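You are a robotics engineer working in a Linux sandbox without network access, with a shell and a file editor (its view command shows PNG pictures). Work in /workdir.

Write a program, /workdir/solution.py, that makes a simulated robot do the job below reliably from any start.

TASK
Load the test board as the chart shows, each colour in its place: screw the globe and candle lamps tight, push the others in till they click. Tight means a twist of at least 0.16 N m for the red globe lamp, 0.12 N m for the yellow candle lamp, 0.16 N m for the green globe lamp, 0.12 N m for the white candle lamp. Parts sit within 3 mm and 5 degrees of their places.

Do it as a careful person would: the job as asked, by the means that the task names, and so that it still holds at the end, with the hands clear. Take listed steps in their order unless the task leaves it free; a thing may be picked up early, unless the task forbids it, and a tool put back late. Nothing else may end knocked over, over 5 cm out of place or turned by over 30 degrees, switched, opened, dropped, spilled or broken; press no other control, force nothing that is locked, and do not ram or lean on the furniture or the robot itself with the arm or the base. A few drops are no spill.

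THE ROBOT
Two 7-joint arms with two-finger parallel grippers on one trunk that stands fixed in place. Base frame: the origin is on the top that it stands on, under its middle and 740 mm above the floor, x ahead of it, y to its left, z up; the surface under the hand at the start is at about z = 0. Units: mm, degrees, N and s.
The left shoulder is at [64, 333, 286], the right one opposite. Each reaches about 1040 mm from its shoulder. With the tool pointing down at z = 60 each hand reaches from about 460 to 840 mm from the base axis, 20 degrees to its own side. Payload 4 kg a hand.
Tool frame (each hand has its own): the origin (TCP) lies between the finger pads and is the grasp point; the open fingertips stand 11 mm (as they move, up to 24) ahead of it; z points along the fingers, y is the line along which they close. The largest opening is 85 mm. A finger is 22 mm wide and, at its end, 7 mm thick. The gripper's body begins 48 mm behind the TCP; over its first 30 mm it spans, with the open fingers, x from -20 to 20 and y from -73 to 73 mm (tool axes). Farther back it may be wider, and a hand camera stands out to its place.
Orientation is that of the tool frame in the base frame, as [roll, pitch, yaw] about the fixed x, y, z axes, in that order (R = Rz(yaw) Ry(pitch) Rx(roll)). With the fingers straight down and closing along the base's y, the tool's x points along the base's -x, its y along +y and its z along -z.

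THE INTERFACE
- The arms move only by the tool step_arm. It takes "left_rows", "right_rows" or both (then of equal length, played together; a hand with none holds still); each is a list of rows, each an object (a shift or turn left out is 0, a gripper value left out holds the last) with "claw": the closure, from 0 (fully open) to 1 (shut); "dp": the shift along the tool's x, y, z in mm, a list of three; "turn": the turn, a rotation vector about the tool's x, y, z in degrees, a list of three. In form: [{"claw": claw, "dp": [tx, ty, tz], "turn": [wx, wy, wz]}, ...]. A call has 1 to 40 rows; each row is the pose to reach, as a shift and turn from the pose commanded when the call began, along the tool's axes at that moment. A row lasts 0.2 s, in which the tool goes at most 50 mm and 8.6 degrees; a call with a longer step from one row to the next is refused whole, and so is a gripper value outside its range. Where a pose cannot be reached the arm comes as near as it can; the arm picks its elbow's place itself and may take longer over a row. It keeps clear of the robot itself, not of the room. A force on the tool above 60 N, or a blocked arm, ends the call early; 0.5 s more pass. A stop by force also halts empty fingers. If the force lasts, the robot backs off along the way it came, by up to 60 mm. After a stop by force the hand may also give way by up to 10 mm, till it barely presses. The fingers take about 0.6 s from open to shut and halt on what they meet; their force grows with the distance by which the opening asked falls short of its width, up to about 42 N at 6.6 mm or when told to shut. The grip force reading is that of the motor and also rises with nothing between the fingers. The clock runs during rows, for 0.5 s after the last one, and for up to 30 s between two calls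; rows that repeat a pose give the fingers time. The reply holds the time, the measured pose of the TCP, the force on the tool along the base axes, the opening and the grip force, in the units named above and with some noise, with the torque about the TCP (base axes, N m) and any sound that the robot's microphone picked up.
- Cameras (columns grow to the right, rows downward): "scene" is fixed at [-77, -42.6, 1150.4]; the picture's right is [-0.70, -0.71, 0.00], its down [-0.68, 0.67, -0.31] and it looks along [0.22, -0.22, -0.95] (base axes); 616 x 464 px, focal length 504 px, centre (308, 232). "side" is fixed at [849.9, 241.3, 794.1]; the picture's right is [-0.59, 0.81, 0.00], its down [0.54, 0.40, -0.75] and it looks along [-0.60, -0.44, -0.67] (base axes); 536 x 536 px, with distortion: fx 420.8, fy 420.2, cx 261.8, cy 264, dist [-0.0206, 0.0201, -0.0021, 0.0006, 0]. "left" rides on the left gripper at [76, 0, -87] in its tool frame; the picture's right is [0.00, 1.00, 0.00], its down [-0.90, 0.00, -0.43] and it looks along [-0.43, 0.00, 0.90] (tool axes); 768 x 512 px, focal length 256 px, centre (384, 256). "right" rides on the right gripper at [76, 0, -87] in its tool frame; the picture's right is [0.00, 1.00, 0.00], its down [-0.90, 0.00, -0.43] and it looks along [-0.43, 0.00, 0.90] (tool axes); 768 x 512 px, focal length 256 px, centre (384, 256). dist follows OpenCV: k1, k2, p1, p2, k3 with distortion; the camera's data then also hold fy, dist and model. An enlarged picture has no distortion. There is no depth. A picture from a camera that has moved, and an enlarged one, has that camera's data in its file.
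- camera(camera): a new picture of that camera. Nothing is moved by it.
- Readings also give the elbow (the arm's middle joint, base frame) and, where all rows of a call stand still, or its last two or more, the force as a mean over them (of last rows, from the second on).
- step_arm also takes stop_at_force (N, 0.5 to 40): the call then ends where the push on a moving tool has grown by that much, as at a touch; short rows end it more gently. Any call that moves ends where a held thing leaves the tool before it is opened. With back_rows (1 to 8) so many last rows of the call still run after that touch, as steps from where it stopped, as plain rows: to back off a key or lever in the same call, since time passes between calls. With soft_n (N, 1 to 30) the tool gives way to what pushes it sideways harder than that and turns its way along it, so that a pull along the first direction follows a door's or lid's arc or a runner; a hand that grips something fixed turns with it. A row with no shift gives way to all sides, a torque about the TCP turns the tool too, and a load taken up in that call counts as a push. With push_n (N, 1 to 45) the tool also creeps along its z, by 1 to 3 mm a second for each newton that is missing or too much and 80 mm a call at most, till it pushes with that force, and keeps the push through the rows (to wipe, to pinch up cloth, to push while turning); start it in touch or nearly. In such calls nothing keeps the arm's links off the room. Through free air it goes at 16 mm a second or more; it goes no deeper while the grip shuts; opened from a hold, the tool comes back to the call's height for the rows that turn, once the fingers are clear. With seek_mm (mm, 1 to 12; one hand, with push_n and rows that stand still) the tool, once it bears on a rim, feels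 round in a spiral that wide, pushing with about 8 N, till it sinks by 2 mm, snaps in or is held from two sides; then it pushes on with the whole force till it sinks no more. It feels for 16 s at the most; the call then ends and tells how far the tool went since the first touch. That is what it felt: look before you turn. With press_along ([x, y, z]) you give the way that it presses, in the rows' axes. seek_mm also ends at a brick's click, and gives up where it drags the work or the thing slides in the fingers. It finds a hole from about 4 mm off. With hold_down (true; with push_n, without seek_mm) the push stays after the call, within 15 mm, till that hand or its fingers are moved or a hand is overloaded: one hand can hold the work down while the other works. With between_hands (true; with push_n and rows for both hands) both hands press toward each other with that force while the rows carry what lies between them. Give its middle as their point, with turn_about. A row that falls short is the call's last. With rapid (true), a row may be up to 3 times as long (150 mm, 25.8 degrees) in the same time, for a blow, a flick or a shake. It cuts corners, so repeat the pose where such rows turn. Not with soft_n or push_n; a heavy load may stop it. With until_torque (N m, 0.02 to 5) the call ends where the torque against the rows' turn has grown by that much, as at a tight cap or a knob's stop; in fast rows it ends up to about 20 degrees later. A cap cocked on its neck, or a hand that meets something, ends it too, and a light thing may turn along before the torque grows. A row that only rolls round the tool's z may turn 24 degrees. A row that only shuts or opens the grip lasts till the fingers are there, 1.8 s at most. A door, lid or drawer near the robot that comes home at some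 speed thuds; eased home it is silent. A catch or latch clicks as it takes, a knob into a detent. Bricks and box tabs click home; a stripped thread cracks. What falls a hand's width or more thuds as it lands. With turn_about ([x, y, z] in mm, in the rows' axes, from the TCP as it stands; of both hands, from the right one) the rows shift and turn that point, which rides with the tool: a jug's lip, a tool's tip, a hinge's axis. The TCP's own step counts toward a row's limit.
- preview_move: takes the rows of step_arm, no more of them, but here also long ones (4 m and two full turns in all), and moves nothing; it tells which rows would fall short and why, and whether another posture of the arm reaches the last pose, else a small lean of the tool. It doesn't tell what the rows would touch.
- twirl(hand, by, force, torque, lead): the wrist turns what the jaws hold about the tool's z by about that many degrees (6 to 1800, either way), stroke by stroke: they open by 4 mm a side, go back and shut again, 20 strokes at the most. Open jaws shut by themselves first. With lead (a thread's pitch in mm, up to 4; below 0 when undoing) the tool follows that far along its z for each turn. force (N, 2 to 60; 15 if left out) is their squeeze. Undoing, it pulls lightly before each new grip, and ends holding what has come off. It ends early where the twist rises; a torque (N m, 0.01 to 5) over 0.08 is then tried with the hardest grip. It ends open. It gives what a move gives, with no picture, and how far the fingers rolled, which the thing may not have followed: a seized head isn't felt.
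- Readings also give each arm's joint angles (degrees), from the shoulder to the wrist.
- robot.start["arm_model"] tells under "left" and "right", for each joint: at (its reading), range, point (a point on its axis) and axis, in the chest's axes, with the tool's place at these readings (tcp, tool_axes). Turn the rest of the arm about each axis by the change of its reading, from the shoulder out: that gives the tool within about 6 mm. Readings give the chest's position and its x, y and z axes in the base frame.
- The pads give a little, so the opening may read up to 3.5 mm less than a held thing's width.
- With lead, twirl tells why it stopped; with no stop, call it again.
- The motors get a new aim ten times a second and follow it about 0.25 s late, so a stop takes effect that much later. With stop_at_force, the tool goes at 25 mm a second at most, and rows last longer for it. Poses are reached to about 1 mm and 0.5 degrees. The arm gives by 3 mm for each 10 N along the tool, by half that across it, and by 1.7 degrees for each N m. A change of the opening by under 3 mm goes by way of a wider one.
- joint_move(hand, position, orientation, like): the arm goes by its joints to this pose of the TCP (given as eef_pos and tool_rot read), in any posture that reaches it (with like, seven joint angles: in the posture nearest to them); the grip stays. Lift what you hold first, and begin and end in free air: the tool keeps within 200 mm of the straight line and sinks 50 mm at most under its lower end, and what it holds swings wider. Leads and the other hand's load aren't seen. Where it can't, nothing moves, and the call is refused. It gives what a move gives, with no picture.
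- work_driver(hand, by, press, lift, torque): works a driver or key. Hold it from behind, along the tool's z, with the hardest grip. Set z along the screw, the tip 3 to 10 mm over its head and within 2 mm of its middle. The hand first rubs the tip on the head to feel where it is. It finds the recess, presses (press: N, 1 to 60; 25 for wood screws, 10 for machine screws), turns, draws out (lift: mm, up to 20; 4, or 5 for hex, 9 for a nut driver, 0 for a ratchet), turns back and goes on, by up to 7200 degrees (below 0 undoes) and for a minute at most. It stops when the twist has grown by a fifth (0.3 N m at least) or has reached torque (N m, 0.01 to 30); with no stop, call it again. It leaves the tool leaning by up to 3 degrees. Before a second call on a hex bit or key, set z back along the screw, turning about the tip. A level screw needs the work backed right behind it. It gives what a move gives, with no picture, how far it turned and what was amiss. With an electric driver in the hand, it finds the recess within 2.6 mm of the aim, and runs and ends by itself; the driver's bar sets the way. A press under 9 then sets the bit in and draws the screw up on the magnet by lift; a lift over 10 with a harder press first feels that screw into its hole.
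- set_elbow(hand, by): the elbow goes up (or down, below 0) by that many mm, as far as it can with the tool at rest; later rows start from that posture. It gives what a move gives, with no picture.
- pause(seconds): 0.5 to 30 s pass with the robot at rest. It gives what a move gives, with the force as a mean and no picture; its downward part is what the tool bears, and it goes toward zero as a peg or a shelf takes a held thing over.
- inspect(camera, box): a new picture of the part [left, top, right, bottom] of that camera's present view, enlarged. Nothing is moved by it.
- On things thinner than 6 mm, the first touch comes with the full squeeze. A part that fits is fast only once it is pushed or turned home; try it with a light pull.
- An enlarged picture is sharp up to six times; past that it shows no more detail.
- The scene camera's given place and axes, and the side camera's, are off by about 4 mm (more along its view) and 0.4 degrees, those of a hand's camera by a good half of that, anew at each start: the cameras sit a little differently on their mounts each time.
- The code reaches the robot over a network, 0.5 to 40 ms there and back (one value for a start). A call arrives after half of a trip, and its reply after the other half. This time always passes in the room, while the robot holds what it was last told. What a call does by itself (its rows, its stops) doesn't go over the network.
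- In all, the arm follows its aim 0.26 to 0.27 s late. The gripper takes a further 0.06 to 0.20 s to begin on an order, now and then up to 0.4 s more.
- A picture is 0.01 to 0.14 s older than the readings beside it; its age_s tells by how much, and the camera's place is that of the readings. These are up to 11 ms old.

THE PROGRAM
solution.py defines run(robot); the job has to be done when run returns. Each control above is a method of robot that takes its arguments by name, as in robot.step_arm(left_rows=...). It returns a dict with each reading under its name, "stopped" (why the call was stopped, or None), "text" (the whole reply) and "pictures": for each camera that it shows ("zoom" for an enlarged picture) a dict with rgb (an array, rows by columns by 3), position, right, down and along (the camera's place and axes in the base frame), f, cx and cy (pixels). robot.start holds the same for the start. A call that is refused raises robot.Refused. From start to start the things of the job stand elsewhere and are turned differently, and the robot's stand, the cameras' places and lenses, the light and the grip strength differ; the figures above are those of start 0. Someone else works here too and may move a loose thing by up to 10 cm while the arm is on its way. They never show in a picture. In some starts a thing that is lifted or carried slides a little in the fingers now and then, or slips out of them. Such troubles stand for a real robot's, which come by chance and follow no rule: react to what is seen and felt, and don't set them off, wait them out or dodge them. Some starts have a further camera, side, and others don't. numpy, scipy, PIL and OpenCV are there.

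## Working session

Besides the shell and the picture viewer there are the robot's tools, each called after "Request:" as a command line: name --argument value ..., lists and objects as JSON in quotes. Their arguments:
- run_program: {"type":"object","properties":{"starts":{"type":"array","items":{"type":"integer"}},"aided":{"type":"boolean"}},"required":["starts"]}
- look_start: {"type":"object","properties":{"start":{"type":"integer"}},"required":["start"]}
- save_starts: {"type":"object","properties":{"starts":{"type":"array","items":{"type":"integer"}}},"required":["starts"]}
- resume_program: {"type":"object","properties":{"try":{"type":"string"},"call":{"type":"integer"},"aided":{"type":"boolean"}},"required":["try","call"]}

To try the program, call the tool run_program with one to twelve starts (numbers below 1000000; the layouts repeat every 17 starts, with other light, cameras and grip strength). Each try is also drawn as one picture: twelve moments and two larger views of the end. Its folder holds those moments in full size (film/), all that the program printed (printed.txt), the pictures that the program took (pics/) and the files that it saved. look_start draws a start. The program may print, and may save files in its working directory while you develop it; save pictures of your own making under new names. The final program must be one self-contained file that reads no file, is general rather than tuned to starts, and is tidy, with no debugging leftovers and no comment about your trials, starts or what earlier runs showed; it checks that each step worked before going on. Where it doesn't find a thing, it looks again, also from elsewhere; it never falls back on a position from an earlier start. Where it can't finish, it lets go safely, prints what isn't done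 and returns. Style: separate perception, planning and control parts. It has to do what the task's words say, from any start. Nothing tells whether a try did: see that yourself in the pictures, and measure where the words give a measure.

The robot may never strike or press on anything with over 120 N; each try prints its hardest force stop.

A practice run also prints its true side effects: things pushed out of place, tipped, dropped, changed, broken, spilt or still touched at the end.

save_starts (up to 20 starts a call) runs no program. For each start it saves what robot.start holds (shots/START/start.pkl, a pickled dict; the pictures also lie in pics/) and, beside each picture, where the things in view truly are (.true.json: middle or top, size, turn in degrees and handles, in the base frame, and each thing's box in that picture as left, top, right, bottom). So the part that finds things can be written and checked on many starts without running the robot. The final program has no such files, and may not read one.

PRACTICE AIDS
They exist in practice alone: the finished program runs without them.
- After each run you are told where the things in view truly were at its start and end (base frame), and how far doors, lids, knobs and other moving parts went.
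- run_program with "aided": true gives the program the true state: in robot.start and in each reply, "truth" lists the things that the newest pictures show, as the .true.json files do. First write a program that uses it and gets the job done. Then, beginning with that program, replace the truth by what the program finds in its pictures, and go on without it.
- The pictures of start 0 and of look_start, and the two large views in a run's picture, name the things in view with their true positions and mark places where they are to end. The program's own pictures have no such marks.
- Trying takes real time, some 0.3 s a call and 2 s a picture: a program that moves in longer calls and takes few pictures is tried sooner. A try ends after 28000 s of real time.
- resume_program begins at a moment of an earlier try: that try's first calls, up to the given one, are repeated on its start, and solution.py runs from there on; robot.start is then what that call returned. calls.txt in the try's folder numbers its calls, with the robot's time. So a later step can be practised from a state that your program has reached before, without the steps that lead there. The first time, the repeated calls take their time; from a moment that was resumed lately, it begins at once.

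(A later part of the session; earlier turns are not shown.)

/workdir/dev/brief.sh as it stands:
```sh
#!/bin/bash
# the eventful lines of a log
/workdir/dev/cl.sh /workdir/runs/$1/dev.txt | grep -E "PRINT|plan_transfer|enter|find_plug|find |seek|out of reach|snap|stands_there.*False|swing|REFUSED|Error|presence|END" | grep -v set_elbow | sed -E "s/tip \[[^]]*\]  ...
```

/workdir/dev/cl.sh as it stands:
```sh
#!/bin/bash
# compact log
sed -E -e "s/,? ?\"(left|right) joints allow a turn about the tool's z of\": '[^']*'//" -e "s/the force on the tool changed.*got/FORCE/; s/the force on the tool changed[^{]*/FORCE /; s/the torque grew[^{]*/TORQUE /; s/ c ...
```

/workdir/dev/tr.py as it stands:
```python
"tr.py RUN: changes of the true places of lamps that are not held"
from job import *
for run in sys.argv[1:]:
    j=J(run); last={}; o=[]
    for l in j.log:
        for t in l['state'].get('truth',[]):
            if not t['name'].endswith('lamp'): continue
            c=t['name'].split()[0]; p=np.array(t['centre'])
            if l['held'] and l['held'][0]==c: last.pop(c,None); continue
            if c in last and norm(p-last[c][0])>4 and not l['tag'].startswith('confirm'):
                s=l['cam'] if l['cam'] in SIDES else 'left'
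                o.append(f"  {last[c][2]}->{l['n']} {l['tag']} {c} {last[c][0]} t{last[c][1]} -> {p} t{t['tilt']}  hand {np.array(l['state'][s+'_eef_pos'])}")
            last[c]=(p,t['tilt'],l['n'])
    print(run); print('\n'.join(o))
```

```bash
cd /workdir && sed -i 's/"PRINT|/"PREVIEW|PRINT|/' dev/brief.sh && dev/brief.sh 015_start39 230; python dev/tr.py 015_start39 2>&1 | tail -5 || true
```

```text
[6 2s] PREVIEW r 31 right hand would fall short: row 24, 25, 26, 27, 28, 29, 30, 31 (row 24: joint 6, 7 at its end (1 is at the shoulder); short by 9.0 mm and 138.0 degrees; another posture of the arm reaches the last pose)
[7 2s] PREVIEW r 31 right hand would fall short: row 24, 25, 26, 27, 28, 29, 30, 31 (row 24: joint 6, 7 at its end (1 is at the shoulder); short by 9.0 mm and 157.0 degrees; another posture of the arm reaches the last pose)
[8 2s] PREVIEW r 35 right hand would fall short: row 24, 25, 26, 27, 28, 29, 30, 31, 32, 33, 34, 35 (row 24: joint 6, 7 at its end (1 is at the shoulder); short by 7.0 mm and 115.0 degrees; another posture of the arm reaches the l
[9 2s] PREVIEW r 35 right hand would fall short: row 24, 25, 26, 27, 28, 29, 30, 31, 32, 33, 34, 35 (row 24: joint 6, 7 at its end (1 is at the shoulder); short by 8.0 mm and 140.0 degrees; another posture of the arm reaches the l
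[10 2s] PREVIEW r 37 right hand would fall short: row 26, 27, 28, 29, 30, 31, 32, 33, 34, 35, 36, 37 (row 26: joint 6, 7 at its end (1 is at the shoulder); short by 7.0 mm and 120.0 degrees; another posture of the arm reaches the 
[11 2s] PREVIEW r 37 right hand would fall short: row 26, 27, 28, 29, 30, 31, 32, 33, 34, 35, 36, 37 (row 26: joint 6, 7 at its end (1 is at the shoulder); short by 8.0 mm and 143.0 degrees; another posture of the arm reaches the 
[14 12s] PREVIEW l 30 left hand would fall short: row 23, 24, 25, 26, 27, 28, 29, 30 (row 23: joint 6, 7 at its end (1 is at the shoulder); short by 6.0 mm and 154.0 degrees; another posture of the arm reaches the last pose)
[15 12s] PREVIEW l 30 left hand would fall short: row 23, 24, 25, 26, 27, 28, 29, 30 (row 23: joint 6, 7 at its end (1 is at the shoulder); short by 6.0 mm and 160.0 degrees; another posture of the arm reaches the last pose)
[16 12s] PREVIEW l 36 left hand would fall short: row 25, 26, 27, 28, 29, 30, 31, 32, 33, 34, 35, 36 (row 25: joint 6, 7 at its end (1 is at the shoulder); short by 5.0 mm and 132.0 degrees; another posture of the arm reaches the 
[17 12s] PREVIEW l 36 left hand would fall short: row 25, 26, 27, 28, 29, 30, 31, 32, 33, 34, 35, 36 (row 25: joint 6, 7 at its end (1 is at the shoulder); short by 5.0 mm and 140.0 degrees; another posture of the arm reaches the 
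[18 12s] PREVIEW l 36 left hand would fall short: row 25, 26, 27, 28, 29, 30, 31, 32, 33, 34, 35, 36 (row 25: joint 6, 7 at its end (1 is at the shoulder); short by 5.0 mm and 137.0 degrees; another posture of the arm reaches the 
[19 12s] PREVIEW l 36 left hand would fall short: row 25, 26, 27, 28, 29, 30, 31, 32, 33, 34, 35, 36 (row 25: joint 6, 7 at its end (1 is at the shoulder); short by 5.0 mm and 145.0 degrees; another posture of the arm reaches the 
[22 27s] swing_to left [185.3 546.5 459.7]
[38 41s] PREVIEW l 25 left hand would fall short: row 23, 24, 25 (row 23: the arm would meet the robot's body; short by 6.0 mm and 91.0 degrees; another posture of the arm reaches the last pose)
[39 41s] PREVIEW l 29 left hand would fall short: row 23, 24, 25, 26, 27, 28, 29 (row 23: joint 6, 7 at its end (1 is at the shoulder); short by 4.0 mm and 47.0 degrees; another posture of the arm reaches the last pose)
[63 73s] find blue 0.65 tilt 0.0 yaw -6.0  [ 0.5 -0.5 -1.1] tilt 0 dyaw 38.0
[63 73s] find green 0.85 tilt 0.0 yaw 93.4  [-0.4 0.5 1.9] tilt 0 dyaw -41.6
[63 73s] find orange 0.78 tilt 0.0 yaw -133.8  [ 0.1 -0.6 -0.4] tilt 0 dyaw 46.2
[63 73s] find pink 0.80 tilt 0.0 yaw 142.0  [ 0.2 -1.2 0.1] tilt 0 dyaw -67.0
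[63 73s] find purple 0.82 tilt 0.0 yaw 159.4  [ 0.2 -0.6 1. ] tilt 0 dyaw -31.6
[63 73s] find red 0.99 tilt 0.0 yaw 19.6  [0.5 0.1 1.2] tilt 0 dyaw 48.6
[63 73s] find teal 0.65 tilt 0.0 yaw 80.2  [-0.3 0.2 -0. ] tilt 0 dyaw -0.8
[63 73s] find yellow 1.03 tilt 0.0 yaw 58.1  [ 0.1 -0.1 1.4] tilt 0 dyaw 9.1
[63 73s] find black 1.04 tilt 92.2 yaw -160.6  [ 0.5 -0.3 0.6] tilt 93 dyaw -0.6
[63 73s] find white 0.87 tilt 0.0 yaw 172.1  [ 0.2 -0.1 1.2] tilt 0 dyaw -42.9
[64 73s] PREVIEW r 31 right hand would fall short: row 24, 25, 26, 27, 28, 29, 30, 31 (row 24: joint 6, 7 at its end (1 is at the shoulder); short by 11.0 mm and 142.0 degrees; another posture of the arm reaches the last pose)
[65 73s] PREVIEW r 20 right hand would fall short: row 15, 16, 17, 18, 19, 20 (row 15: joint 6, 7 at its end (1 is at the shoulder); short by 16.0 mm and 128.0 degrees; another posture of the arm reaches the last pose)
[66 73s] PREVIEW r 21 right hand would fall short: row 16, 17, 18, 19, 20, 21 (row 16: joint 6, 7 at its end (1 is at the shoulder); short by 17.0 mm and 132.0 degrees; another posture of the arm reaches the last pose)
[67 73s] PREVIEW r 21 right hand would fall short: row 16, 17, 18, 19, 20, 21 (row 16: joint 6, 7 at its end (1 is at the shoulder); short by 19.0 mm and 141.0 degrees; another posture of the arm reaches the last pose)
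[68 73s] PREVIEW r 20 right hand would fall short: row 16, 17, 18, 19, 20 (row 16: joint 6, 7 at its end (1 is at the shoulder); short by 18.0 mm and 142.0 degrees; another posture of the arm reaches the last pose)
[69 73s] PREVIEW r 20 right hand would fall short: row 14, 15, 16, 17, 18, 19, 20 (row 14: joint 6, 7 at its end (1 is at the shoulder); short by 17.0 mm and 126.0 degrees; another posture of the arm reaches the last pose)
[82 125s] find black 0.83 tilt 92.8 yaw -159.6  [ 0.2 -0.4 0.3] tilt 93 dyaw 0.4
[83 125s] PREVIEW l 28 left hand would fall short: row 12, 13, 14, 15, 16, 23, 24, 25, 26, 27, 28 (row 12: joint 6, 7 at its end (1 is at the shoulder); short by 3.0 mm and 60.0 degrees; another posture of the arm reaches the last
[86 125s] PREVIEW l 38 left hand would fall short: row 14, 15, 16, 17, 18, 19, 20, 21, 22, 23, 24, 25, 26, 27, 28, 29, 30, 31, 32, 33, 34, 35 (row 14: joint 6, 7 at its end (1 is at the shoulder); short by 13.0 mm and 115.0 degree
[87 125s] PREVIEW l 38 left hand would fall short: row 14, 15, 16, 17, 18, 19, 20, 21, 22, 23, 24, 25, 26, 27, 28, 29, 30, 31, 32, 33, 34, 35 (row 14: joint 6, 7 at its end (1 is at the shoulder); short by 13.0 mm and 115.0 degree
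[88 125s] PREVIEW l 38 left hand would fall short: row 14, 15, 16, 17, 18, 19, 20, 21, 22, 23, 24, 25, 26, 27, 28, 29, 30, 31, 32, 33, 34, 35 (row 14: joint 6, 7 at its end (1 is at the shoulder); short by 13.0 mm and 115.0 degree
[89 125s] PREVIEW l 33 left hand would fall short: row 14, 15, 16, 17, 18, 19, 20, 21, 22, 23, 24, 25, 26, 27 (row 14: joint 6, 7 at its end (1 is at the shoulder); short by 14.0 mm and 111.0 degrees; another posture of the arm re
[90 125s] PREVIEW l 39 left hand would fall short: row 14, 15, 16, 17, 18, 19, 20, 21, 22, 23, 24, 25, 26, 27, 28, 29, 30, 31, 34, 35, 36, 37, 38, 39 (row 14: joint 6, 7 at its end (1 is at the shoulder); short by 14.0 mm and 111.
[91 125s] PREVIEW l 38 left hand would fall short: row 14, 15, 16, 17, 18, 19, 20, 21, 22, 23, 24, 25, 26, 27, 28, 29, 30, 31, 32, 33, 34, 35, 36, 37, 38 (row 14: joint 6, 7 at its end (1 is at the shoulder); short by 13.0 mm and 
[92 125s] PREVIEW l 33 left hand would fall short: row 14, 15, 16, 17, 18, 19, 20, 21, 22, 23, 24, 25, 26, 27 (row 14: joint 6, 7 at its end (1 is at the shoulder); short by 14.0 mm and 111.0 degrees; another posture of the arm re
[93 125s] PREVIEW l 39 left hand would fall short: row 14, 15, 16, 17, 18, 19, 20, 21, 22, 23, 24, 25, 26, 27, 28, 29, 30, 31, 34, 35, 36, 37, 38, 39 (row 14: joint 6, 7 at its end (1 is at the shoulder); short by 14.0 mm and 111.
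[94 125s] PREVIEW l 33 left hand would fall short: row 14, 15, 16, 17, 18, 19, 20, 21, 22, 23, 24, 25, 26, 27, 28, 29, 30, 31, 32, 33 (row 14: joint 6, 7 at its end (1 is at the shoulder); short by 13.0 mm and 115.0 degrees; anoth
[95 125s] PREVIEW l 33 left hand would fall short: row 14, 15, 16, 17, 18, 19, 20, 21, 22, 23, 24, 25, 26, 27 (row 14: joint 6, 7 at its end (1 is at the shoulder); short by 14.0 mm and 111.0 degrees; another posture of the arm re
[96 125s] PREVIEW l 40 left hand would fall short: row 14, 15, 16, 17, 18, 19, 20, 21, 22, 23, 24, 25, 26, 27, 28, 29, 30, 31, 32, 36, 37, 38, 39, 40 (row 14: joint 6, 7 at its end (1 is at the shoulder); short by 13.0 mm and 115.
[97 125s] PREVIEW l 33 left hand would fall short: row 14, 15, 16, 17, 18, 19, 20, 21, 22, 23, 24, 25, 26, 27, 28, 29, 30, 31, 32, 33 (row 14: joint 6, 7 at its end (1 is at the shoulder); short by 13.0 mm and 115.0 degrees; anoth
[98 125s] PREVIEW l 32 left hand would fall short: row 13, 14, 15, 16, 17, 18, 19, 20, 21, 22, 23, 24, 25, 26 (row 13: joint 6, 7 at its end (1 is at the shoulder); short by 13.0 mm and 110.0 degrees; another posture of the arm re
[99 125s] PREVIEW l 32 left hand would fall short: row 14, 15, 16, 17, 18, 19, 20, 21, 22, 23, 24, 25, 26, 27, 28, 29, 30, 31, 32 (row 14: joint 6, 7 at its end (1 is at the shoulder); short by 12.0 mm and 105.0 degrees; another p
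[100 125s] PREVIEW l 32 left hand would fall short: row 13, 14, 15, 16, 17, 18, 19, 20, 21, 22, 23, 24, 25, 26 (row 13: joint 6, 7 at its end (1 is at the shoulder); short by 13.0 mm and 110.0 degrees; another posture of the arm r
[101 125s] PREVIEW l 32 left hand would fall short: row 14, 15, 16, 17, 18, 19, 20, 21, 22, 23, 24, 25, 26, 27, 28, 29, 30, 31, 32 (row 14: joint 6, 7 at its end (1 is at the shoulder); short by 12.0 mm and 105.0 degrees; another 
[102 125s] PREVIEW l 32 left hand would fall short: row 13, 14, 15, 16, 17, 18, 19, 20, 21, 22, 23, 24, 25, 26 (row 13: joint 6, 7 at its end (1 is at the shoulder); short by 13.0 mm and 110.0 degrees; another posture of the arm r
[103 125s] PREVIEW l 32 left hand would fall short: row 14, 15, 16, 17, 18, 19, 20, 21, 22, 23, 24, 25, 26, 27, 28, 29, 30, 31, 32 (row 14: joint 6, 7 at its end (1 is at the shoulder); short by 12.0 mm and 105.0 degrees; another 
[104 125s] plan_transfer left [381.4 715.3 11.1] lean 90 w 15.6 at [ -0. -24.6 -2. ] cost 6.3
[130 191s] plan_transfer left socket lean 0 w 48.5 at [-0. 0. 70.7] cost 0.3
[148 216s] enter 0.8 off [0.3 0.4]
[220 327s] plan_transfer left socket lean 0 w 48.5 at [-0. 0. 70.7] cost 0.3
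[238 350s] enter 0.5 off [-0.5 -0. ]
[310 463s] plan_transfer left socket lean 0 w 34.5 at [ 0. -0. 60.3] cost 0.3
[328 484s] enter 0.1 off [-0.5 -0.1]
[371 560s] PREVIEW r 28 right hand would fall short: row 23, 24, 25, 26, 27, 28 (row 23: joint 6, 7 at its end (1 is at the shoulder); short by 6.0 mm and 44.0 degrees; another posture of the arm reaches the last pose)
[372 560s] PREVIEW r 27 right hand would fall short: row 25, 26, 27 (row 25: the arm would meet the robot's body; short by 10.0 mm and 87.0 degrees; another posture of the arm reaches the last pose)
[373 560s] PREVIEW r 32 right hand would fall short: row 24, 25, 26, 27, 28, 29, 30, 31, 32 (row 24: joint 6, 7 at its end (1 is at the shoulder); short by 4.0 mm and 33.0 degrees; another posture of the arm reaches the last pose)
[379 570s] plan_transfer right socket lean 0 w 34.5 at [ 0. 0. 60.3] cost 0.6
[397 593s] enter 1.1 off [ 0.3 -0.4]
[442 676s] find black 0.91 tilt 92.9 yaw -129.3  [0.4 0. 0.1] tilt 93 dyaw -0.3
[443 676s] plan_transfer left [450. 624.9 0. ] lean 54 w 32.4 at [ 0. -19.9 38.8] cost 5.2
[446 702s] presence black -1.00 tilt 92.9 yaw -129.3  [45.4 22. 0.1] tilt 93 dyaw -16.3
[446 702s] PRINT Setback: the black tube lamp is no longer where it was.
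[457 712s] find black 1.07 tilt 91.7 yaw 66.3  [-0.5 -0.2 0.8] tilt 93 dyaw -0.7
[467 724s] find black 0.96 tilt 92.9 yaw 66.6  [ 0. -0.2 0.3] tilt 93 dyaw -0.4
[468 724s] plan_transfer left [ 350. -300.1 0. ] lean 36 w 32.4 at [-0. 17.1 44.7] cost 4.6
[497 769s] find_plug orange 15.9 tilt 0.0 yaw 0.5  [ 0.6 0.1 -0.4] tilt 0 dyaw 0.5
[498 769s] plan_transfer left socket lean 12 w 48.3 at [ 1.4 0.4 50.5] cost 0.6
[518 795s] l 11 {'stop_at_force': (4.0)} p [249.3, 108.7, 79.2] w 47.9 F [1.7, -2.6, -5.3] Tz 0.01 row 10: FORCE {'heard': 'snap'}
[518 795s] enter 0.2 off [ 0.1 -0.1]
[528 807s] plan_transfer left socket lean 24 w 27 at [-0. 4.1 87.1] cost 1.6
[531 810s] plan_transfer left socket lean 24 w 27 at [-0. 4.1 87.1] cost 1.6
[552 845s] enter 6.7 off [-0.1 0.5]
[553 848s] l 4 {'push_n': (14.0), 'seek_mm': np.int64(3)} p [253.3, 349.9, 116.1] w 26.1 F [0.2, -1.3, 0.2] Tz 0.0 row 4: it sank and bears again, or is held from two sides {'the left tool went since': '[-0.4, -0.7, -0.8]', 'heard
[564 858s] find_plug purple 3.9 tilt 0.0 yaw -167.9  [ 0.5 -0.7 1. ] tilt 0 dyaw 1.1
[567 862s] find_plug purple 8.7 tilt 0.0 yaw -169.0  [ 0.4 -0.9 0.7] tilt 0 dyaw 0.0
[568 862s] plan_transfer left socket lean 12 w 16.4 at [-2.1 0.6 51.3] cost 0.5
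[588 890s] l 11 {'stop_at_force': (4.0)} p [248.3, 167.8, 79.6] w 16.5 F [-0.6, -2.7, -2.1] Tz 0.02 row 10: FORCE {'heard': 'snap'}
[588 890s] enter 0.9 off [-0.1 0.4]
[597 897s] plan_transfer left socket lean 0 w 12.4 at [-0. -0. 88.7] cost 0.0
[615 918s] enter 6.9 off [-0.7 -0.7]
[616 920s] l 4 {'push_n': (14.0), 'seek_mm': np.int64(3)} p [248.9, 49.3, 116.2] w 12.0 F [1.0, -0.3, 1.3] Tz 0.0 row 4: it sank and bears again, or is held from two sides {'the left tool went since': '[1.2, 1.3, -6.4]', 'heard': 
[628 936s] find_plug blue 19.0 tilt 0.0 yaw 136.1  [-0. 0.1 -0.9] tilt 0 dyaw 0.1
[629 936s] plan_transfer right socket lean 12 w 48.3 at [-1.1 -1.1 50.5] cost 0.5
[647 963s] enter 5.8 off [0.1 0.6]
[648 966s] r 4 {'push_n': (14.0), 'seek_mm': np.int64(3)} p [248.7, 230.4, 78.7] w 48.2 F [-0.1, 0.4, -0.1] Tz 0.01 row 4: it sank and bears again, or is held from two side {'the right tool went sinc': '[-0.4, -0.7, -6.0]', 'heard
[658 973s] find_plug pink 3.7 tilt 0.0 yaw -151.2  [ 0.3 -0.5 0.8] tilt 0 dyaw -0.2
[659 973s] PREVIEW r 10 right hand would fall short: row 5, 6, 7, 8, 9, 10 (row 5: the arm would meet the robot's body; short by 31.0 mm and 5.0 degrees; another posture of the arm reaches the last pose)
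[662 976s] find_plug pink 4.3 tilt 0.0 yaw -150.7  [ 0.2 -0.5 0.7] tilt 0 dyaw 0.3
[665 981s] find_plug pink 9.9 tilt 0.0 yaw -151.0  [ 0.2 -0.5 0.7] tilt 0 dyaw 0.0
[666 981s] plan_transfer right socket lean 0 w 16.4 at [ 0. -0. 51.6] cost 0.2
[684 1006s] r 10 {'stop_at_force': (4.0)} p [249.4, 289.5, 79.9] w 16.0 F [-0.5, -1.1, -2.2] Tz 0.02 row 10: FORCE {'heard': 'snap'}
[684 1006s] enter 0.4 off [-0.1 0. ]
[693 1021s] PRINT All lamps are in their sockets.
[693 1021s] END
015_start39
  442->446 pick:black black [419. 684.   8.] t93 -> [374. 662.   8.] t93  hand [407.7 691.7  65.6]
```

Request:
run_program --starts '[34,35,37,38,43,44,45,46,48,49,50,40]' --aided true

```text
start 34: the program ran to its end; ended at 894 s after 647 calls; force stops 0; side effects: none; picture: runs/016_start34/film.png
truly, at the start (base frame, mm): blue spot lamp middle [404.0, -424.0, 24.0], turned -48.0 degrees; orange spot lamp middle [152.0, 67.0, 24.0], turned 104.0 degrees; pink capsule lamp middle [112.0, -631.0, 29.0], turned 102.0 degrees; purple capsule lamp middle [213.0, 154.0, 29.0], turned 55.0 degrees; red globe lamp middle [322.0, -505.0, 50.0], turned -112.0 degrees; yellow candle lamp middle [145.0, -47.0, 47.0], turned 106.0 degrees; green globe lamp middle [398.0, 207.0, 44.0], turned -127.0 degrees; white candle lamp middle [416.0, -313.0, 47.0], turned -49.0 degrees; black tube lamp middle [427.0, 80.0, 51.0], turned -82.0 degrees; teal tube lamp middle [486.0, -654.0, 51.0], turned 72.0 degrees; loading chart middle [564.0, -150.0, 133.0], turned -88.0 degrees; lamp carrier middle [310.0, 65.0, 13.0], turned -90.0 degrees; lamp carrier middle [331.0, -593.0, 13.0], turned -86.0 degrees; parts crate middle [620.0, -710.0, 45.0], turned -92.0 degrees
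truly, at the end (base frame, mm): blue spot lamp middle [249.0, -220.0, 52.0], turned -91.0 degrees; orange spot lamp middle [249.0, -340.0, 52.0], turned -90.0 degrees; pink capsule lamp middle [249.0, -160.0, 57.0], turned -91.0 degrees; purple capsule lamp middle [249.0, -280.0, 57.0], turned 88.0 degrees; red globe lamp middle [325.0, -124.0, 72.0], turned -32.0 degrees; yellow candle lamp middle [325.0, -208.0, 75.0], turned -30.0 degrees; green globe lamp middle [325.0, -292.0, 72.0], turned -170.0 degrees; white candle lamp middle [325.0, -376.0, 75.0], turned -49.0 degrees; black tube lamp middle [249.0, -100.0, 79.0], turned -90.0 degrees; teal tube lamp middle [249.0, -400.0, 79.0], turned 90.0 degrees
Setback: the teal tube lamp is no longer where it was.
All lamps are in their sockets.

start 35: the program ran to its end; ended at 1079 s after 718 calls; force stops 0; side effects: none; picture: runs/016_start35/film.png
truly, at the start (base frame, mm): blue spot lamp middle [359.0, -641.0, 24.0], turned 173.0 degrees; orange spot lamp middle [378.0, -65.0, 24.0], turned -115.0 degrees; pink capsule lamp middle [294.0, -343.0, 27.0], turned -108.0 degrees; purple capsule lamp middle [120.0, 17.0, 29.0], turned 95.0 degrees; red globe lamp middle [415.0, -315.0, 44.0], turned 7.0 degrees; yellow candle lamp middle [532.0, 244.0, 47.0], turned 15.0 degrees; green globe lamp middle [85.0, 169.0, 44.0], turned -37.0 degrees; black tube lamp middle [420.0, 58.0, 51.0], turned -20.0 degrees; teal tube lamp middle [407.0, -203.0, 51.0], turned 47.0 degrees; parts crate middle [620.0, -610.0, 45.0], turned -92.0 degrees; loading chart middle [573.0, -138.0, 133.0], turned -94.0 degrees; lamp carrier middle [329.0, -455.0, 13.0], turned -89.0 degrees; lamp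 carrier middle [310.0, 165.0, 13.0], turned -90.0 degrees
truly, at the end (base frame, mm): blue spot lamp middle [249.0, -120.0, 52.0], turned -91.0 degrees; orange spot lamp middle [249.0, -240.0, 52.0], turned -90.0 degrees; pink capsule lamp middle [249.0, -60.0, 57.0], turned 90.0 degrees; purple capsule lamp middle [249.0, -180.0, 57.0], turned 89.0 degrees; red globe lamp middle [325.0, -24.0, 72.0], turned 62.0 degrees; yellow candle lamp middle [325.0, -108.0, 75.0], turned -30.0 degrees; green globe lamp middle [325.0, -192.0, 72.0], turned -95.0 degrees; white candle lamp middle [325.0, -276.0, 75.0], turned -159.0 degrees; black tube lamp middle [249.0, 0.0, 79.0], turned -90.0 degrees; teal tube lamp middle [249.0, -300.0, 79.0], turned 90.0 degrees
Setback: no clear way was found.
All lamps are in their sockets.

start 37: the program ran to its end; ended at 1434 s after 771 calls; force stops 0; side effects: none; picture: runs/016_start37/film.png
truly, at the start (base frame, mm): blue spot lamp middle [379.0, -273.0, 24.0], turned 33.0 degrees; orange spot lamp middle [117.0, 431.0, 24.0], turned -100.0 degrees; pink capsule lamp middle [47.0, -165.0, 29.0], turned -159.0 degrees; purple capsule lamp middle [195.0, 421.0, 29.0], turned -162.0 degrees; red globe lamp middle [157.0, -92.0, 44.0], turned -92.0 degrees; yellow candle lamp middle [171.0, 518.0, 47.0], turned -105.0 degrees; green globe lamp middle [271.0, 442.0, 22.0], turned 148.0 degrees; white candle lamp middle [142.0, -239.0, 47.0], turned -97.0 degrees; black tube lamp middle [426.0, 208.0, 51.0], turned 14.0 degrees; teal tube lamp middle [429.0, -115.0, 51.0], turned 117.0 degrees; lamp carrier middle [310.0, -115.0, 13.0], turned -90.0 degrees; loading chart middle [575.0, 120.0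, 133.0], turned -94.0 degrees; parts crate middle [620.0, -260.0, 45.0], turned -92.0 degrees; lamp carrier middle [338.0, 541.0, 13.0], turned -101.0 degrees
truly, at the end (base frame, mm): blue spot lamp middle [249.0, 230.0, 52.0], turned 90.0 degrees; orange spot lamp middle [249.0, 110.0, 52.0], turned 89.0 degrees; pink capsule lamp middle [249.0, 290.0, 57.0], turned -90.0 degrees; purple capsule lamp middle [249.0, 170.0, 57.0], turned -90.0 degrees; red globe lamp middle [325.0, 326.0, 72.0], turned -20.0 degrees; yellow candle lamp middle [325.0, 242.0, 75.0], turned -94.0 degrees; green globe lamp middle [325.0, 158.0, 72.0], turned -92.0 degrees; white candle lamp middle [325.0, 74.0, 75.0], turned -56.0 degrees; black tube lamp middle [249.0, 350.0, 79.0], turned 90.0 degrees; teal tube lamp middle [249.0, 50.0, 79.0], turned 90.0 degrees
Setback: the purple capsule lamp did not click in.
Setback: a call was refused (it found no way there; nothing moved).
All lamps are in their sockets.

start 38: the program ran to its end; ended at 1004 s after 727 calls; force stops 0; side effects: none; picture: runs/016_start38/film.png
truly, at the start (base frame, mm): blue spot lamp middle [198.0, -558.0, 24.0], turned 8.0 degrees; orange spot lamp middle [251.0, 63.0, 24.0], turned 73.0 degrees; pink capsule lamp middle [228.0, -624.0, 29.0], turned 109.0 degrees; purple capsule lamp middle [439.0, 118.0, 29.0], turned -120.0 degrees; red globe lamp middle [402.0, -296.0, 44.0], turned 64.0 degrees; yellow candle lamp middle [358.0, 309.0, 47.0], turned 54.0 degrees; green globe lamp middle [80.0, 107.0, 44.0], turned -18.0 degrees; white candle lamp middle [191.0, -461.0, 18.0], turned -152.0 degrees; black tube lamp middle [417.0, -55.0, 51.0], turned -15.0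 degrees; teal tube lamp middle [412.0, -405.0, 51.0], turned -161.0 degrees; loading chart middle [580.0, -208.0, 133.0], turned -99.0 degrees; lamp carrier middle [310.0, 165.0, 13.0], turned -90.0 degrees; lamp carrier middle [310.0, -465.0, 13.0], turned -90.0 degrees
truly, at the end (base frame, mm): blue spot lamp middle [249.0, -120.0, 52.0], turned 89.0 degrees; orange spot lamp middle [249.0, -240.0, 52.0], turned 93.0 degrees; pink capsule lamp middle [249.0, -60.0, 57.0], turned -91.0 degrees; purple capsule lamp middle [249.0, -180.0, 57.0], turned -89.0 degrees; red globe lamp middle [325.0, -24.0, 72.0], turned 108.0 degrees; yellow candle lamp middle [325.0, -108.0, 75.0], turned -4.0 degrees; green globe lamp middle [325.0, -192.0, 72.0], turned -71.0 degrees; white candle lamp middle [325.0, -276.0, 75.0], turned 48.0 degrees; black tube lamp middle [249.0, 0.0, 79.0], turned 90.0 degrees; teal tube lamp middle [249.0, -300.0, 79.0], turned -90.0 degrees
Setback: the arm fell short of a pose.
Setback: the red globe lamp could not be measured.
All lamps are in their sockets.

start 43: the program ran to its end; ended at 871 s after 568 calls; force stops 0; side effects: none; picture: runs/016_start43/film.png
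truly, at the start (base frame, mm): blue spot lamp middle [216.0, -360.0, 24.0], turned 84.0 degrees; orange spot lamp middle [212.0, 65.0, 24.0], turned -67.0 degrees; pink capsule lamp middle [556.0, -326.0, 29.0], turned 42.0 degrees; purple capsule lamp middle [209.0, 315.0, 29.0], turned -5.0 degrees; red globe lamp middle [337.0, -347.0, 36.0], turned -155.0 degrees; yellow candle lamp middle [506.0, 222.0, 47.0], turned -9.0 degrees; green globe lamp middle [403.0, 90.0, 44.0], turned -109.0 degrees; white candle lamp middle [238.0, -618.0, 47.0], turned 104.0 degrees; black tube lamp middle [421.0, 289.0, 51.0], turned 86.0 degrees; teal tube lamp middle [131.0, -510.0, 51.0], turned -143.0 degrees; loading chart middle [552.0, -45.0, 133.0], turned -90.0 degrees; lamp carrier middle [310.0, 165.0, 13.0], turned -90.0 degrees; parts crate middle [620.0, -610.0, 45.0], turned -92.0 degrees; lamp carrier middle [310.0, -465.0, 13.0], turned -90.0 degrees
truly, at the end (base frame, mm): blue spot lamp middle [249.0, -120.0, 52.0], turned -90.0 degrees; orange spot lamp middle [249.0, -240.0, 52.0], turned -90.0 degrees; pink capsule lamp middle [249.0, -60.0, 57.0], turned 86.0 degrees; purple capsule lamp middle [249.0, -180.0, 57.0], turned 88.0 degrees; red globe lamp middle [325.0, -24.0, 72.0], turned 25.0 degrees; yellow candle lamp middle [325.0, -108.0, 75.0], turned -46.0 degrees; green globe lamp middle [325.0, -192.0, 72.0], turned -138.0 degrees; white candle lamp middle [325.0, -276.0, 75.0], turned 171.0 degrees; black tube lamp middle [249.0, 0.0, 79.0], turned 90.0 degrees; teal tube lamp middle [249.0, -300.0, 79.0], turned -88.0 degrees
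All lamps are in their sockets.

start 44: the program ran to its end; ended at 1010 s after 856 calls; force stops 0; side effects: none; picture: runs/016_start44/film.png
truly, at the start (base frame, mm): blue spot lamp middle [205.0, -319.0, 30.0], turned -64.0 degrees; orange spot lamp middle [179.0, 421.0, 24.0], turned 92.0 degrees; pink capsule lamp middle [437.0, -404.0, 29.0], turned -144.0 degrees; purple capsule lamp middle [67.0, 63.0, 29.0], turned 164.0 degrees; red globe lamp middle [297.0, -179.0, 50.0], turned 119.0 degrees; yellow candle lamp middle [434.0, 420.0, 47.0], turned -112.0 degrees; green globe lamp middle [72.0, 220.0, 44.0], turned -164.0 degrees; white candle lamp middle [161.0, -117.0, 47.0], turned -10.0 degrees; black tube lamp middle [427.0, 480.0, 51.0], turned 89.0 degrees; teal tube lamp middle [464.0, -221.0, 51.0], turned 36.0 degrees; loading chart middle [561.0, 113.0, 133.0], turned -80.0 degrees; parts crate middle [620.0, -410.0, 45.0], turned -92.0 degrees; lamp carrier middle [272.0, -265.0, 13.0], turned -98.0 degrees; lamp carrier middle [310.0, 365.0, 13.0], turned -90.0 degrees
truly, at the end (base frame, mm): blue spot lamp middle [249.0, 80.0, 52.0], turned -90.0 degrees; orange spot lamp middle [249.0, -40.0, 52.0], turned 90.0 degrees; pink capsule lamp middle [249.0, 140.0, 57.0], turned -91.0 degrees; purple capsule lamp middle [249.0, 20.0, 57.0], turned 91.0 degrees; red globe lamp middle [325.0, 176.0, 72.0], turned -92.0 degrees; yellow candle lamp middle [325.0, 92.0, 75.0], turned -165.0 degrees; green globe lamp middle [325.0, 8.0, 72.0], turned 154.0 degrees; white candle lamp middle [325.0, -76.0, 75.0], turned 9.0 degrees; black tube lamp middle [249.0, 200.0, 79.0], turned 90.0 degrees; teal tube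 lamp middle [249.0, -100.0, 79.0], turned 90.0 degrees
Setback: the red globe lamp could not be measured.
All lamps are in their sockets.

start 45: the program ran to its end; ended at 965 s after 887 calls; force stops 0; side effects: none; picture: runs/016_start45/film.png
truly, at the start (base frame, mm): blue spot lamp middle [126.0, -187.0, 24.0], turned -1.0 degrees; orange spot lamp middle [309.0, 413.0, 30.0], turned 88.0 degrees; pink capsule lamp middle [407.0, 123.0, 29.0], turned -119.0 degrees; purple capsule lamp middle [420.0, 282.0, 29.0], turned -11.0 degrees; red globe lamp middle [404.0, -153.0, 44.0], turned 16.0 degrees; yellow candle lamp middle [374.0, 287.0, 47.0], turned 169.0 degrees; green globe lamp middle [344.0, 537.0, 44.0], turned -145.0 degrees; white candle lamp middle [180.0, 3.0, 47.0], turned 162.0 degrees; black tube lamp middle [423.0, 481.0, 51.0], turned -4.0 degrees; teal tube lamp middle [217.0, -155.0, 8.0], turned -178.0 degrees; lamp carrier middle [310.0, 415.0, 13.0], turned -90.0 degrees; loading chart middle [581.0, 77.0, 133.0], turned -100.0 degrees; lamp carrier middle [310.0, -215.0, 13.0], turned -90.0 degrees
truly, at the end (base frame, mm): blue spot lamp middle [249.0, 130.0, 52.0], turned 90.0 degrees; orange spot lamp middle [249.0, 10.0, 52.0], turned -90.0 degrees; pink capsule lamp middle [249.0, 190.0, 57.0], turned -87.0 degrees; purple capsule lamp middle [249.0, 70.0, 57.0], turned -88.0 degrees; red globe lamp middle [325.0, 226.0, 72.0], turned -36.0 degrees; yellow candle lamp middle [325.0, 142.0, 75.0], turned -162.0 degrees; green globe lamp middle [325.0, 58.0, 72.0], turned 139.0 degrees; white candle lamp middle [325.0, -26.0, 75.0], turned -176.0 degrees; black tube lamp middle [249.0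, 250.0, 79.0], turned -90.0 degrees; teal tube lamp middle [249.0, -50.0, 79.0], turned -90.0 degrees
Setback: the white candle lamp could not be measured.
Setback: the hand met something on its way to the teal tube lamp.
Setback: the hand met something on its way to the teal tube lamp.
All lamps are in their sockets.

start 46: the program ran to its end; ended at 910 s after 595 calls; force stops 0; side effects: none; picture: runs/016_start46/film.png
truly, at the start (base frame, mm): blue spot lamp middle [393.0, 31.0, 24.0], turned 173.0 degrees; orange spot lamp middle [242.0, 557.0, 30.0], turned -40.0 degrees; pink capsule lamp middle [461.0, -87.0, 29.0], turned -12.0 degrees; purple capsule lamp middle [401.0, 434.0, 29.0], turned -55.0 degrees; red globe lamp middle [140.0, 175.0, 20.0], turned 102.0 degrees; yellow candle lamp middle [399.0, 350.0, 47.0], turned 16.0 degrees; green globe lamp middle [428.0, 505.0, 44.0], turned -148.0 degrees; white candle lamp middle [88.0, 42.0, 47.0], turned 82.0 degrees; black tube lamp middle [381.0, 280.0, 51.0], turned 61.0 degrees; teal tube lamp middle [154.0, 17.0, 51.0], turned 79.0 degrees; lamp carrier middle [267.0, 473.0, 13.0], turned -88.0 degrees; loading chart middle [556.0, 192.0, 133.0], turned -84.0 degrees; lamp carrier middle [310.0, -165.0, 13.0], turned -90.0 degrees
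truly, at the end (base frame, mm): blue spot lamp middle [249.0, 180.0, 52.0], turned -90.0 degrees; orange spot lamp middle [249.0, 60.0, 52.0], turned -90.0 degrees; pink capsule lamp middle [249.0, 240.0, 57.0], turned 90.0 degrees; purple capsule lamp middle [249.0, 120.0, 57.0], turned -91.0 degrees; red globe lamp middle [325.0, 276.0, 72.0], turned 88.0 degrees; yellow candle lamp middle [325.0, 192.0, 75.0], turned -12.0 degrees; green globe lamp middle [325.0, 108.0, 72.0], turned 156.0 degrees; white candle lamp middle [325.0, 24.0, 75.0], turned 111.0 degrees; black tube lamp middle [249.0, 300.0, 79.0], turned 90.0 degrees; teal tube lamp middle [249.0, 0.0, 79.0], turned 90.0 degrees
All lamps are in their sockets.

start 48: the program ran to its end; ended at 971 s after 639 calls; force stops 0; side effects: none; picture: runs/016_start48/film.png
truly, at the start (base frame, mm): blue spot lamp middle [278.0, -345.0, 24.0], turned -119.0 degrees; orange spot lamp middle [504.0, 399.0, 24.0], turned -164.0 degrees; pink capsule lamp middle [441.0, -45.0, 29.0], turned 44.0 degrees; purple capsule lamp middle [431.0, 346.0, 29.0], turned -39.0 degrees; red globe lamp middle [155.0, -257.0, 44.0], turned -45.0 degrees; yellow candle lamp middle [451.0, 596.0, 47.0], turned -91.0 degrees; green globe lamp middle [170.0, 383.0, 44.0], turned 134.0 degrees; white candle lamp middle [426.0, 76.0, 47.0], turned 133.0 degrees; black tube lamp middle [341.0, 624.0, 8.0], turned -175.0 degrees; teal tube lamp middle [279.0, -194.0, 57.0], turned -13.0 degrees; loading chart middle [584.0, 89.0, 133.0], turned -86.0 degrees; lamp carrier middle [280.0, -151.0, 13.0], turned -90.0 degrees; lamp carrier middle [310.0, 465.0, 13.0], turned -90.0 degrees; parts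 crate middle [620.0, -310.0, 45.0], turned -92.0 degrees
truly, at the end (base frame, mm): blue spot lamp middle [249.0, 180.0, 52.0], turned 91.0 degrees; orange spot lamp middle [249.0, 60.0, 52.0], turned 90.0 degrees; pink capsule lamp middle [249.0, 240.0, 57.0], turned 88.0 degrees; purple capsule lamp middle [249.0, 120.0, 57.0], turned -91.0 degrees; red globe lamp middle [325.0, 276.0, 72.0], turned 38.0 degrees; yellow candle lamp middle [325.0, 192.0, 75.0], turned -152.0 degrees; green globe lamp middle [325.0, 108.0, 72.0], turned -1.0 degrees; white candle lamp middle [325.0, 24.0, 75.0], turned 148.0 degrees; black tube lamp middle [249.0, 300.0, 79.0], turned 93.0 degrees; teal tube lamp middle [249.0, 0.0, 79.0], turned 90.0 degrees
Setback: the fingers did not close on the black tube lamp as they should.
Setback: a call was refused (it found no way there; nothing moved).
Setback: a call was refused (it found no way there; nothing moved).
All lamps are in their sockets.

start 49: the program ran to its end; ended at 951 s after 681 calls; force stops 0; side effects: none; picture: runs/016_start49/film.png
truly, at the start (base frame, mm): blue spot lamp middle [320.0, -178.0, 30.0], turned 134.0 degrees; orange spot lamp middle [148.0, 256.0, 24.0], turned 104.0 degrees; pink capsule lamp middle [136.0, -103.0, 29.0], turned -43.0 degrees; purple capsule lamp middle [204.0, 468.0, 29.0], turned 139.0 degrees; red globe lamp middle [254.0, -425.0, 44.0], turned -159.0 degrees; yellow candle lamp middle [438.0, 384.0, 47.0], turned -167.0 degrees; green globe lamp middle [422.0, 297.0, 20.0], turned -98.0 degrees; white candle lamp middle [424.0, -335.0, 47.0], turned 79.0 degrees; black tube lamp middle [313.0, 351.0, 57.0], turned 32.0 degrees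; teal tube lamp middle [112.0, -165.0, 51.0], turned 126.0 degrees; loading chart middle [536.0, -34.0, 133.0], turned -80.0 degrees; lamp carrier middle [310.0, -265.0, 13.0], turned -90.0 degrees; lamp carrier middle [310.0, 365.0, 13.0], turned -90.0 degrees; parts crate middle [620.0, -410.0, 45.0], turned -92.0 degrees
truly, at the end (base frame, mm): blue spot lamp middle [249.0, 80.0, 52.0], turned 90.0 degrees; orange spot lamp middle [249.0, -40.0, 52.0], turned 89.0 degrees; pink capsule lamp middle [249.0, 140.0, 57.0], turned -94.0 degrees; purple capsule lamp middle [249.0, 20.0, 57.0], turned 92.0 degrees; red globe lamp middle [325.0, 176.0, 72.0], turned -19.0 degrees; yellow candle lamp middle [325.0, 92.0, 75.0], turned 148.0 degrees; green globe lamp middle [325.0, 8.0, 72.0], turned -148.0 degrees; white candle lamp middle [325.0, -76.0, 75.0], turned 126.0 degrees; black tube lamp middle [249.0, 200.0, 79.0], turned -90.0 degrees; teal tube lamp middle [249.0, -100.0, 79.0], turned 90.0 degrees
All lamps are in their sockets.

start 50: the program ran to its end; ended at 1169 s after 778 calls; force stops 0; side effects: none; picture: runs/016_start50/film.png
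truly, at the start (base frame, mm): blue spot lamp middle [288.0, -355.0, 17.0], turned -40.0 degrees; orange spot lamp middle [386.0, 175.0, 24.0], turned 104.0 degrees; pink capsule lamp middle [152.0, -76.0, 29.0], turned 166.0 degrees; purple capsule lamp middle [145.0, 370.0, 29.0], turned 110.0 degrees; red globe lamp middle [320.0, -213.0, 44.0], turned -56.0 degrees; yellow candle lamp middle [115.0, 126.0, 47.0], turned 157.0 degrees; green globe lamp middle [450.0, 287.0, 44.0], turned 79.0 degrees; white candle lamp middle [228.0, -396.0, 47.0], turned 15.0 degrees; black tube lamp middle [141.0, 271.0, 51.0], turned -59.0 degrees; teal tube lamp middle [234.0, -279.0, 51.0], turned 53.0 degrees; loading chart middle [585.0, -82.0, 133.0], turned -82.0 degrees; lamp carrier middle [362.0, -328.0, 13.0], turned -94.0 degrees; parts crate middle [620.0, -460.0, 45.0], turned -92.0 degrees; lamp carrier middle [310.0, 315.0, 13.0], turned -90.0 degrees
truly, at the end (base frame, mm): blue spot lamp middle [249.0, 30.0, 52.0], turned 87.0 degrees; orange spot lamp middle [249.0, -90.0, 52.0], turned 90.0 degrees; pink capsule lamp middle [249.0, 90.0, 57.0], turned 91.0 degrees; purple capsule lamp middle [249.0, -30.0, 57.0], turned -90.0 degrees; red globe lamp middle [325.0, 126.0, 72.0], turned -23.0 degrees; yellow candle lamp middle [325.0, 42.0, 75.0], turned 130.0 degrees; green globe lamp middle [325.0, -42.0, 72.0], turned 32.0 degrees; white candle lamp middle [325.0, -126.0, 75.0], turned 20.0 degrees; black tube lamp middle [249.0, 150.0, 79.0], turned 90.0 degrees; teal tube lamp middle [249.0, -150.0, 79.0], turned 90.0 degrees
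Setback: the arm fell short of a pose.
Setback: the arm fell short of a pose.
Setback: the arm fell short of a pose.
Setback: the arm fell short of a pose.
Setback: the arm fell short of a pose.
Setback: the arm fell short of a pose.
All lamps are in their sockets.

start 40: the program ran to its end; ended at 886 s after 599 calls; force stops 0; side effects: none; picture: runs/016_start40/film.png
truly, at the start (base frame, mm): blue spot lamp middle [190.0, -592.0, 24.0], turned -109.0 degrees; orange spot lamp middle [498.0, 79.0, 24.0], turned -74.0 degrees; pink capsule lamp middle [480.0, -622.0, 29.0], turned 27.0 degrees; purple capsule lamp middle [179.0, -69.0, 29.0], turned 110.0 degrees; red globe lamp middle [388.0, -204.0, 44.0], turned 37.0 degrees; yellow candle lamp middle [399.0, 229.0, 47.0], turned 11.0 degrees; green globe lamp middle [138.0, 93.0, 44.0], turned -164.0 degrees; white candle lamp middle [297.0, -735.0, 47.0], turned -171.0 degrees; black tube lamp middle [84.0, 24.0, 51.0], turned 130.0 degrees; teal tube lamp middle [412.0, -274.0, 51.0], turned 12.0 degrees; lamp carrier middle [310.0, 65.0, 13.0], turned -90.0 degrees; lamp carrier middle [310.0, -565.0, 13.0], turned -90.0 degrees; loading chart middle [573.0, -244.0, 133.0], turned -86.0 degrees; parts crate middle [620.0, -710.0, 45.0], turned -92.0 degrees
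truly, at the end (base frame, mm): blue spot lamp middle [249.0, -220.0, 52.0], turned -90.0 degrees; orange spot lamp middle [249.0, -340.0, 52.0], turned -89.0 degrees; pink capsule lamp middle [249.0, -160.0, 57.0], turned 91.0 degrees; purple capsule lamp middle [249.0, -280.0, 57.0], turned 90.0 degrees; red globe lamp middle [325.0, -124.0, 72.0], turned 59.0 degrees; yellow candle lamp middle [325.0, -208.0, 75.0], turned 112.0 degrees; green globe lamp middle [325.0, -292.0, 72.0], turned 132.0 degrees; white candle lamp middle [325.0, -376.0, 75.0], turned -110.0 degrees; black tube lamp middle [249.0, -100.0, 79.0], turned -89.0 degrees; teal tube lamp middle [249.0, -400.0, 79.0], turned -90.0 degrees
Setback: no way was found to move the black tube lamp.
All lamps are in their sockets.
```

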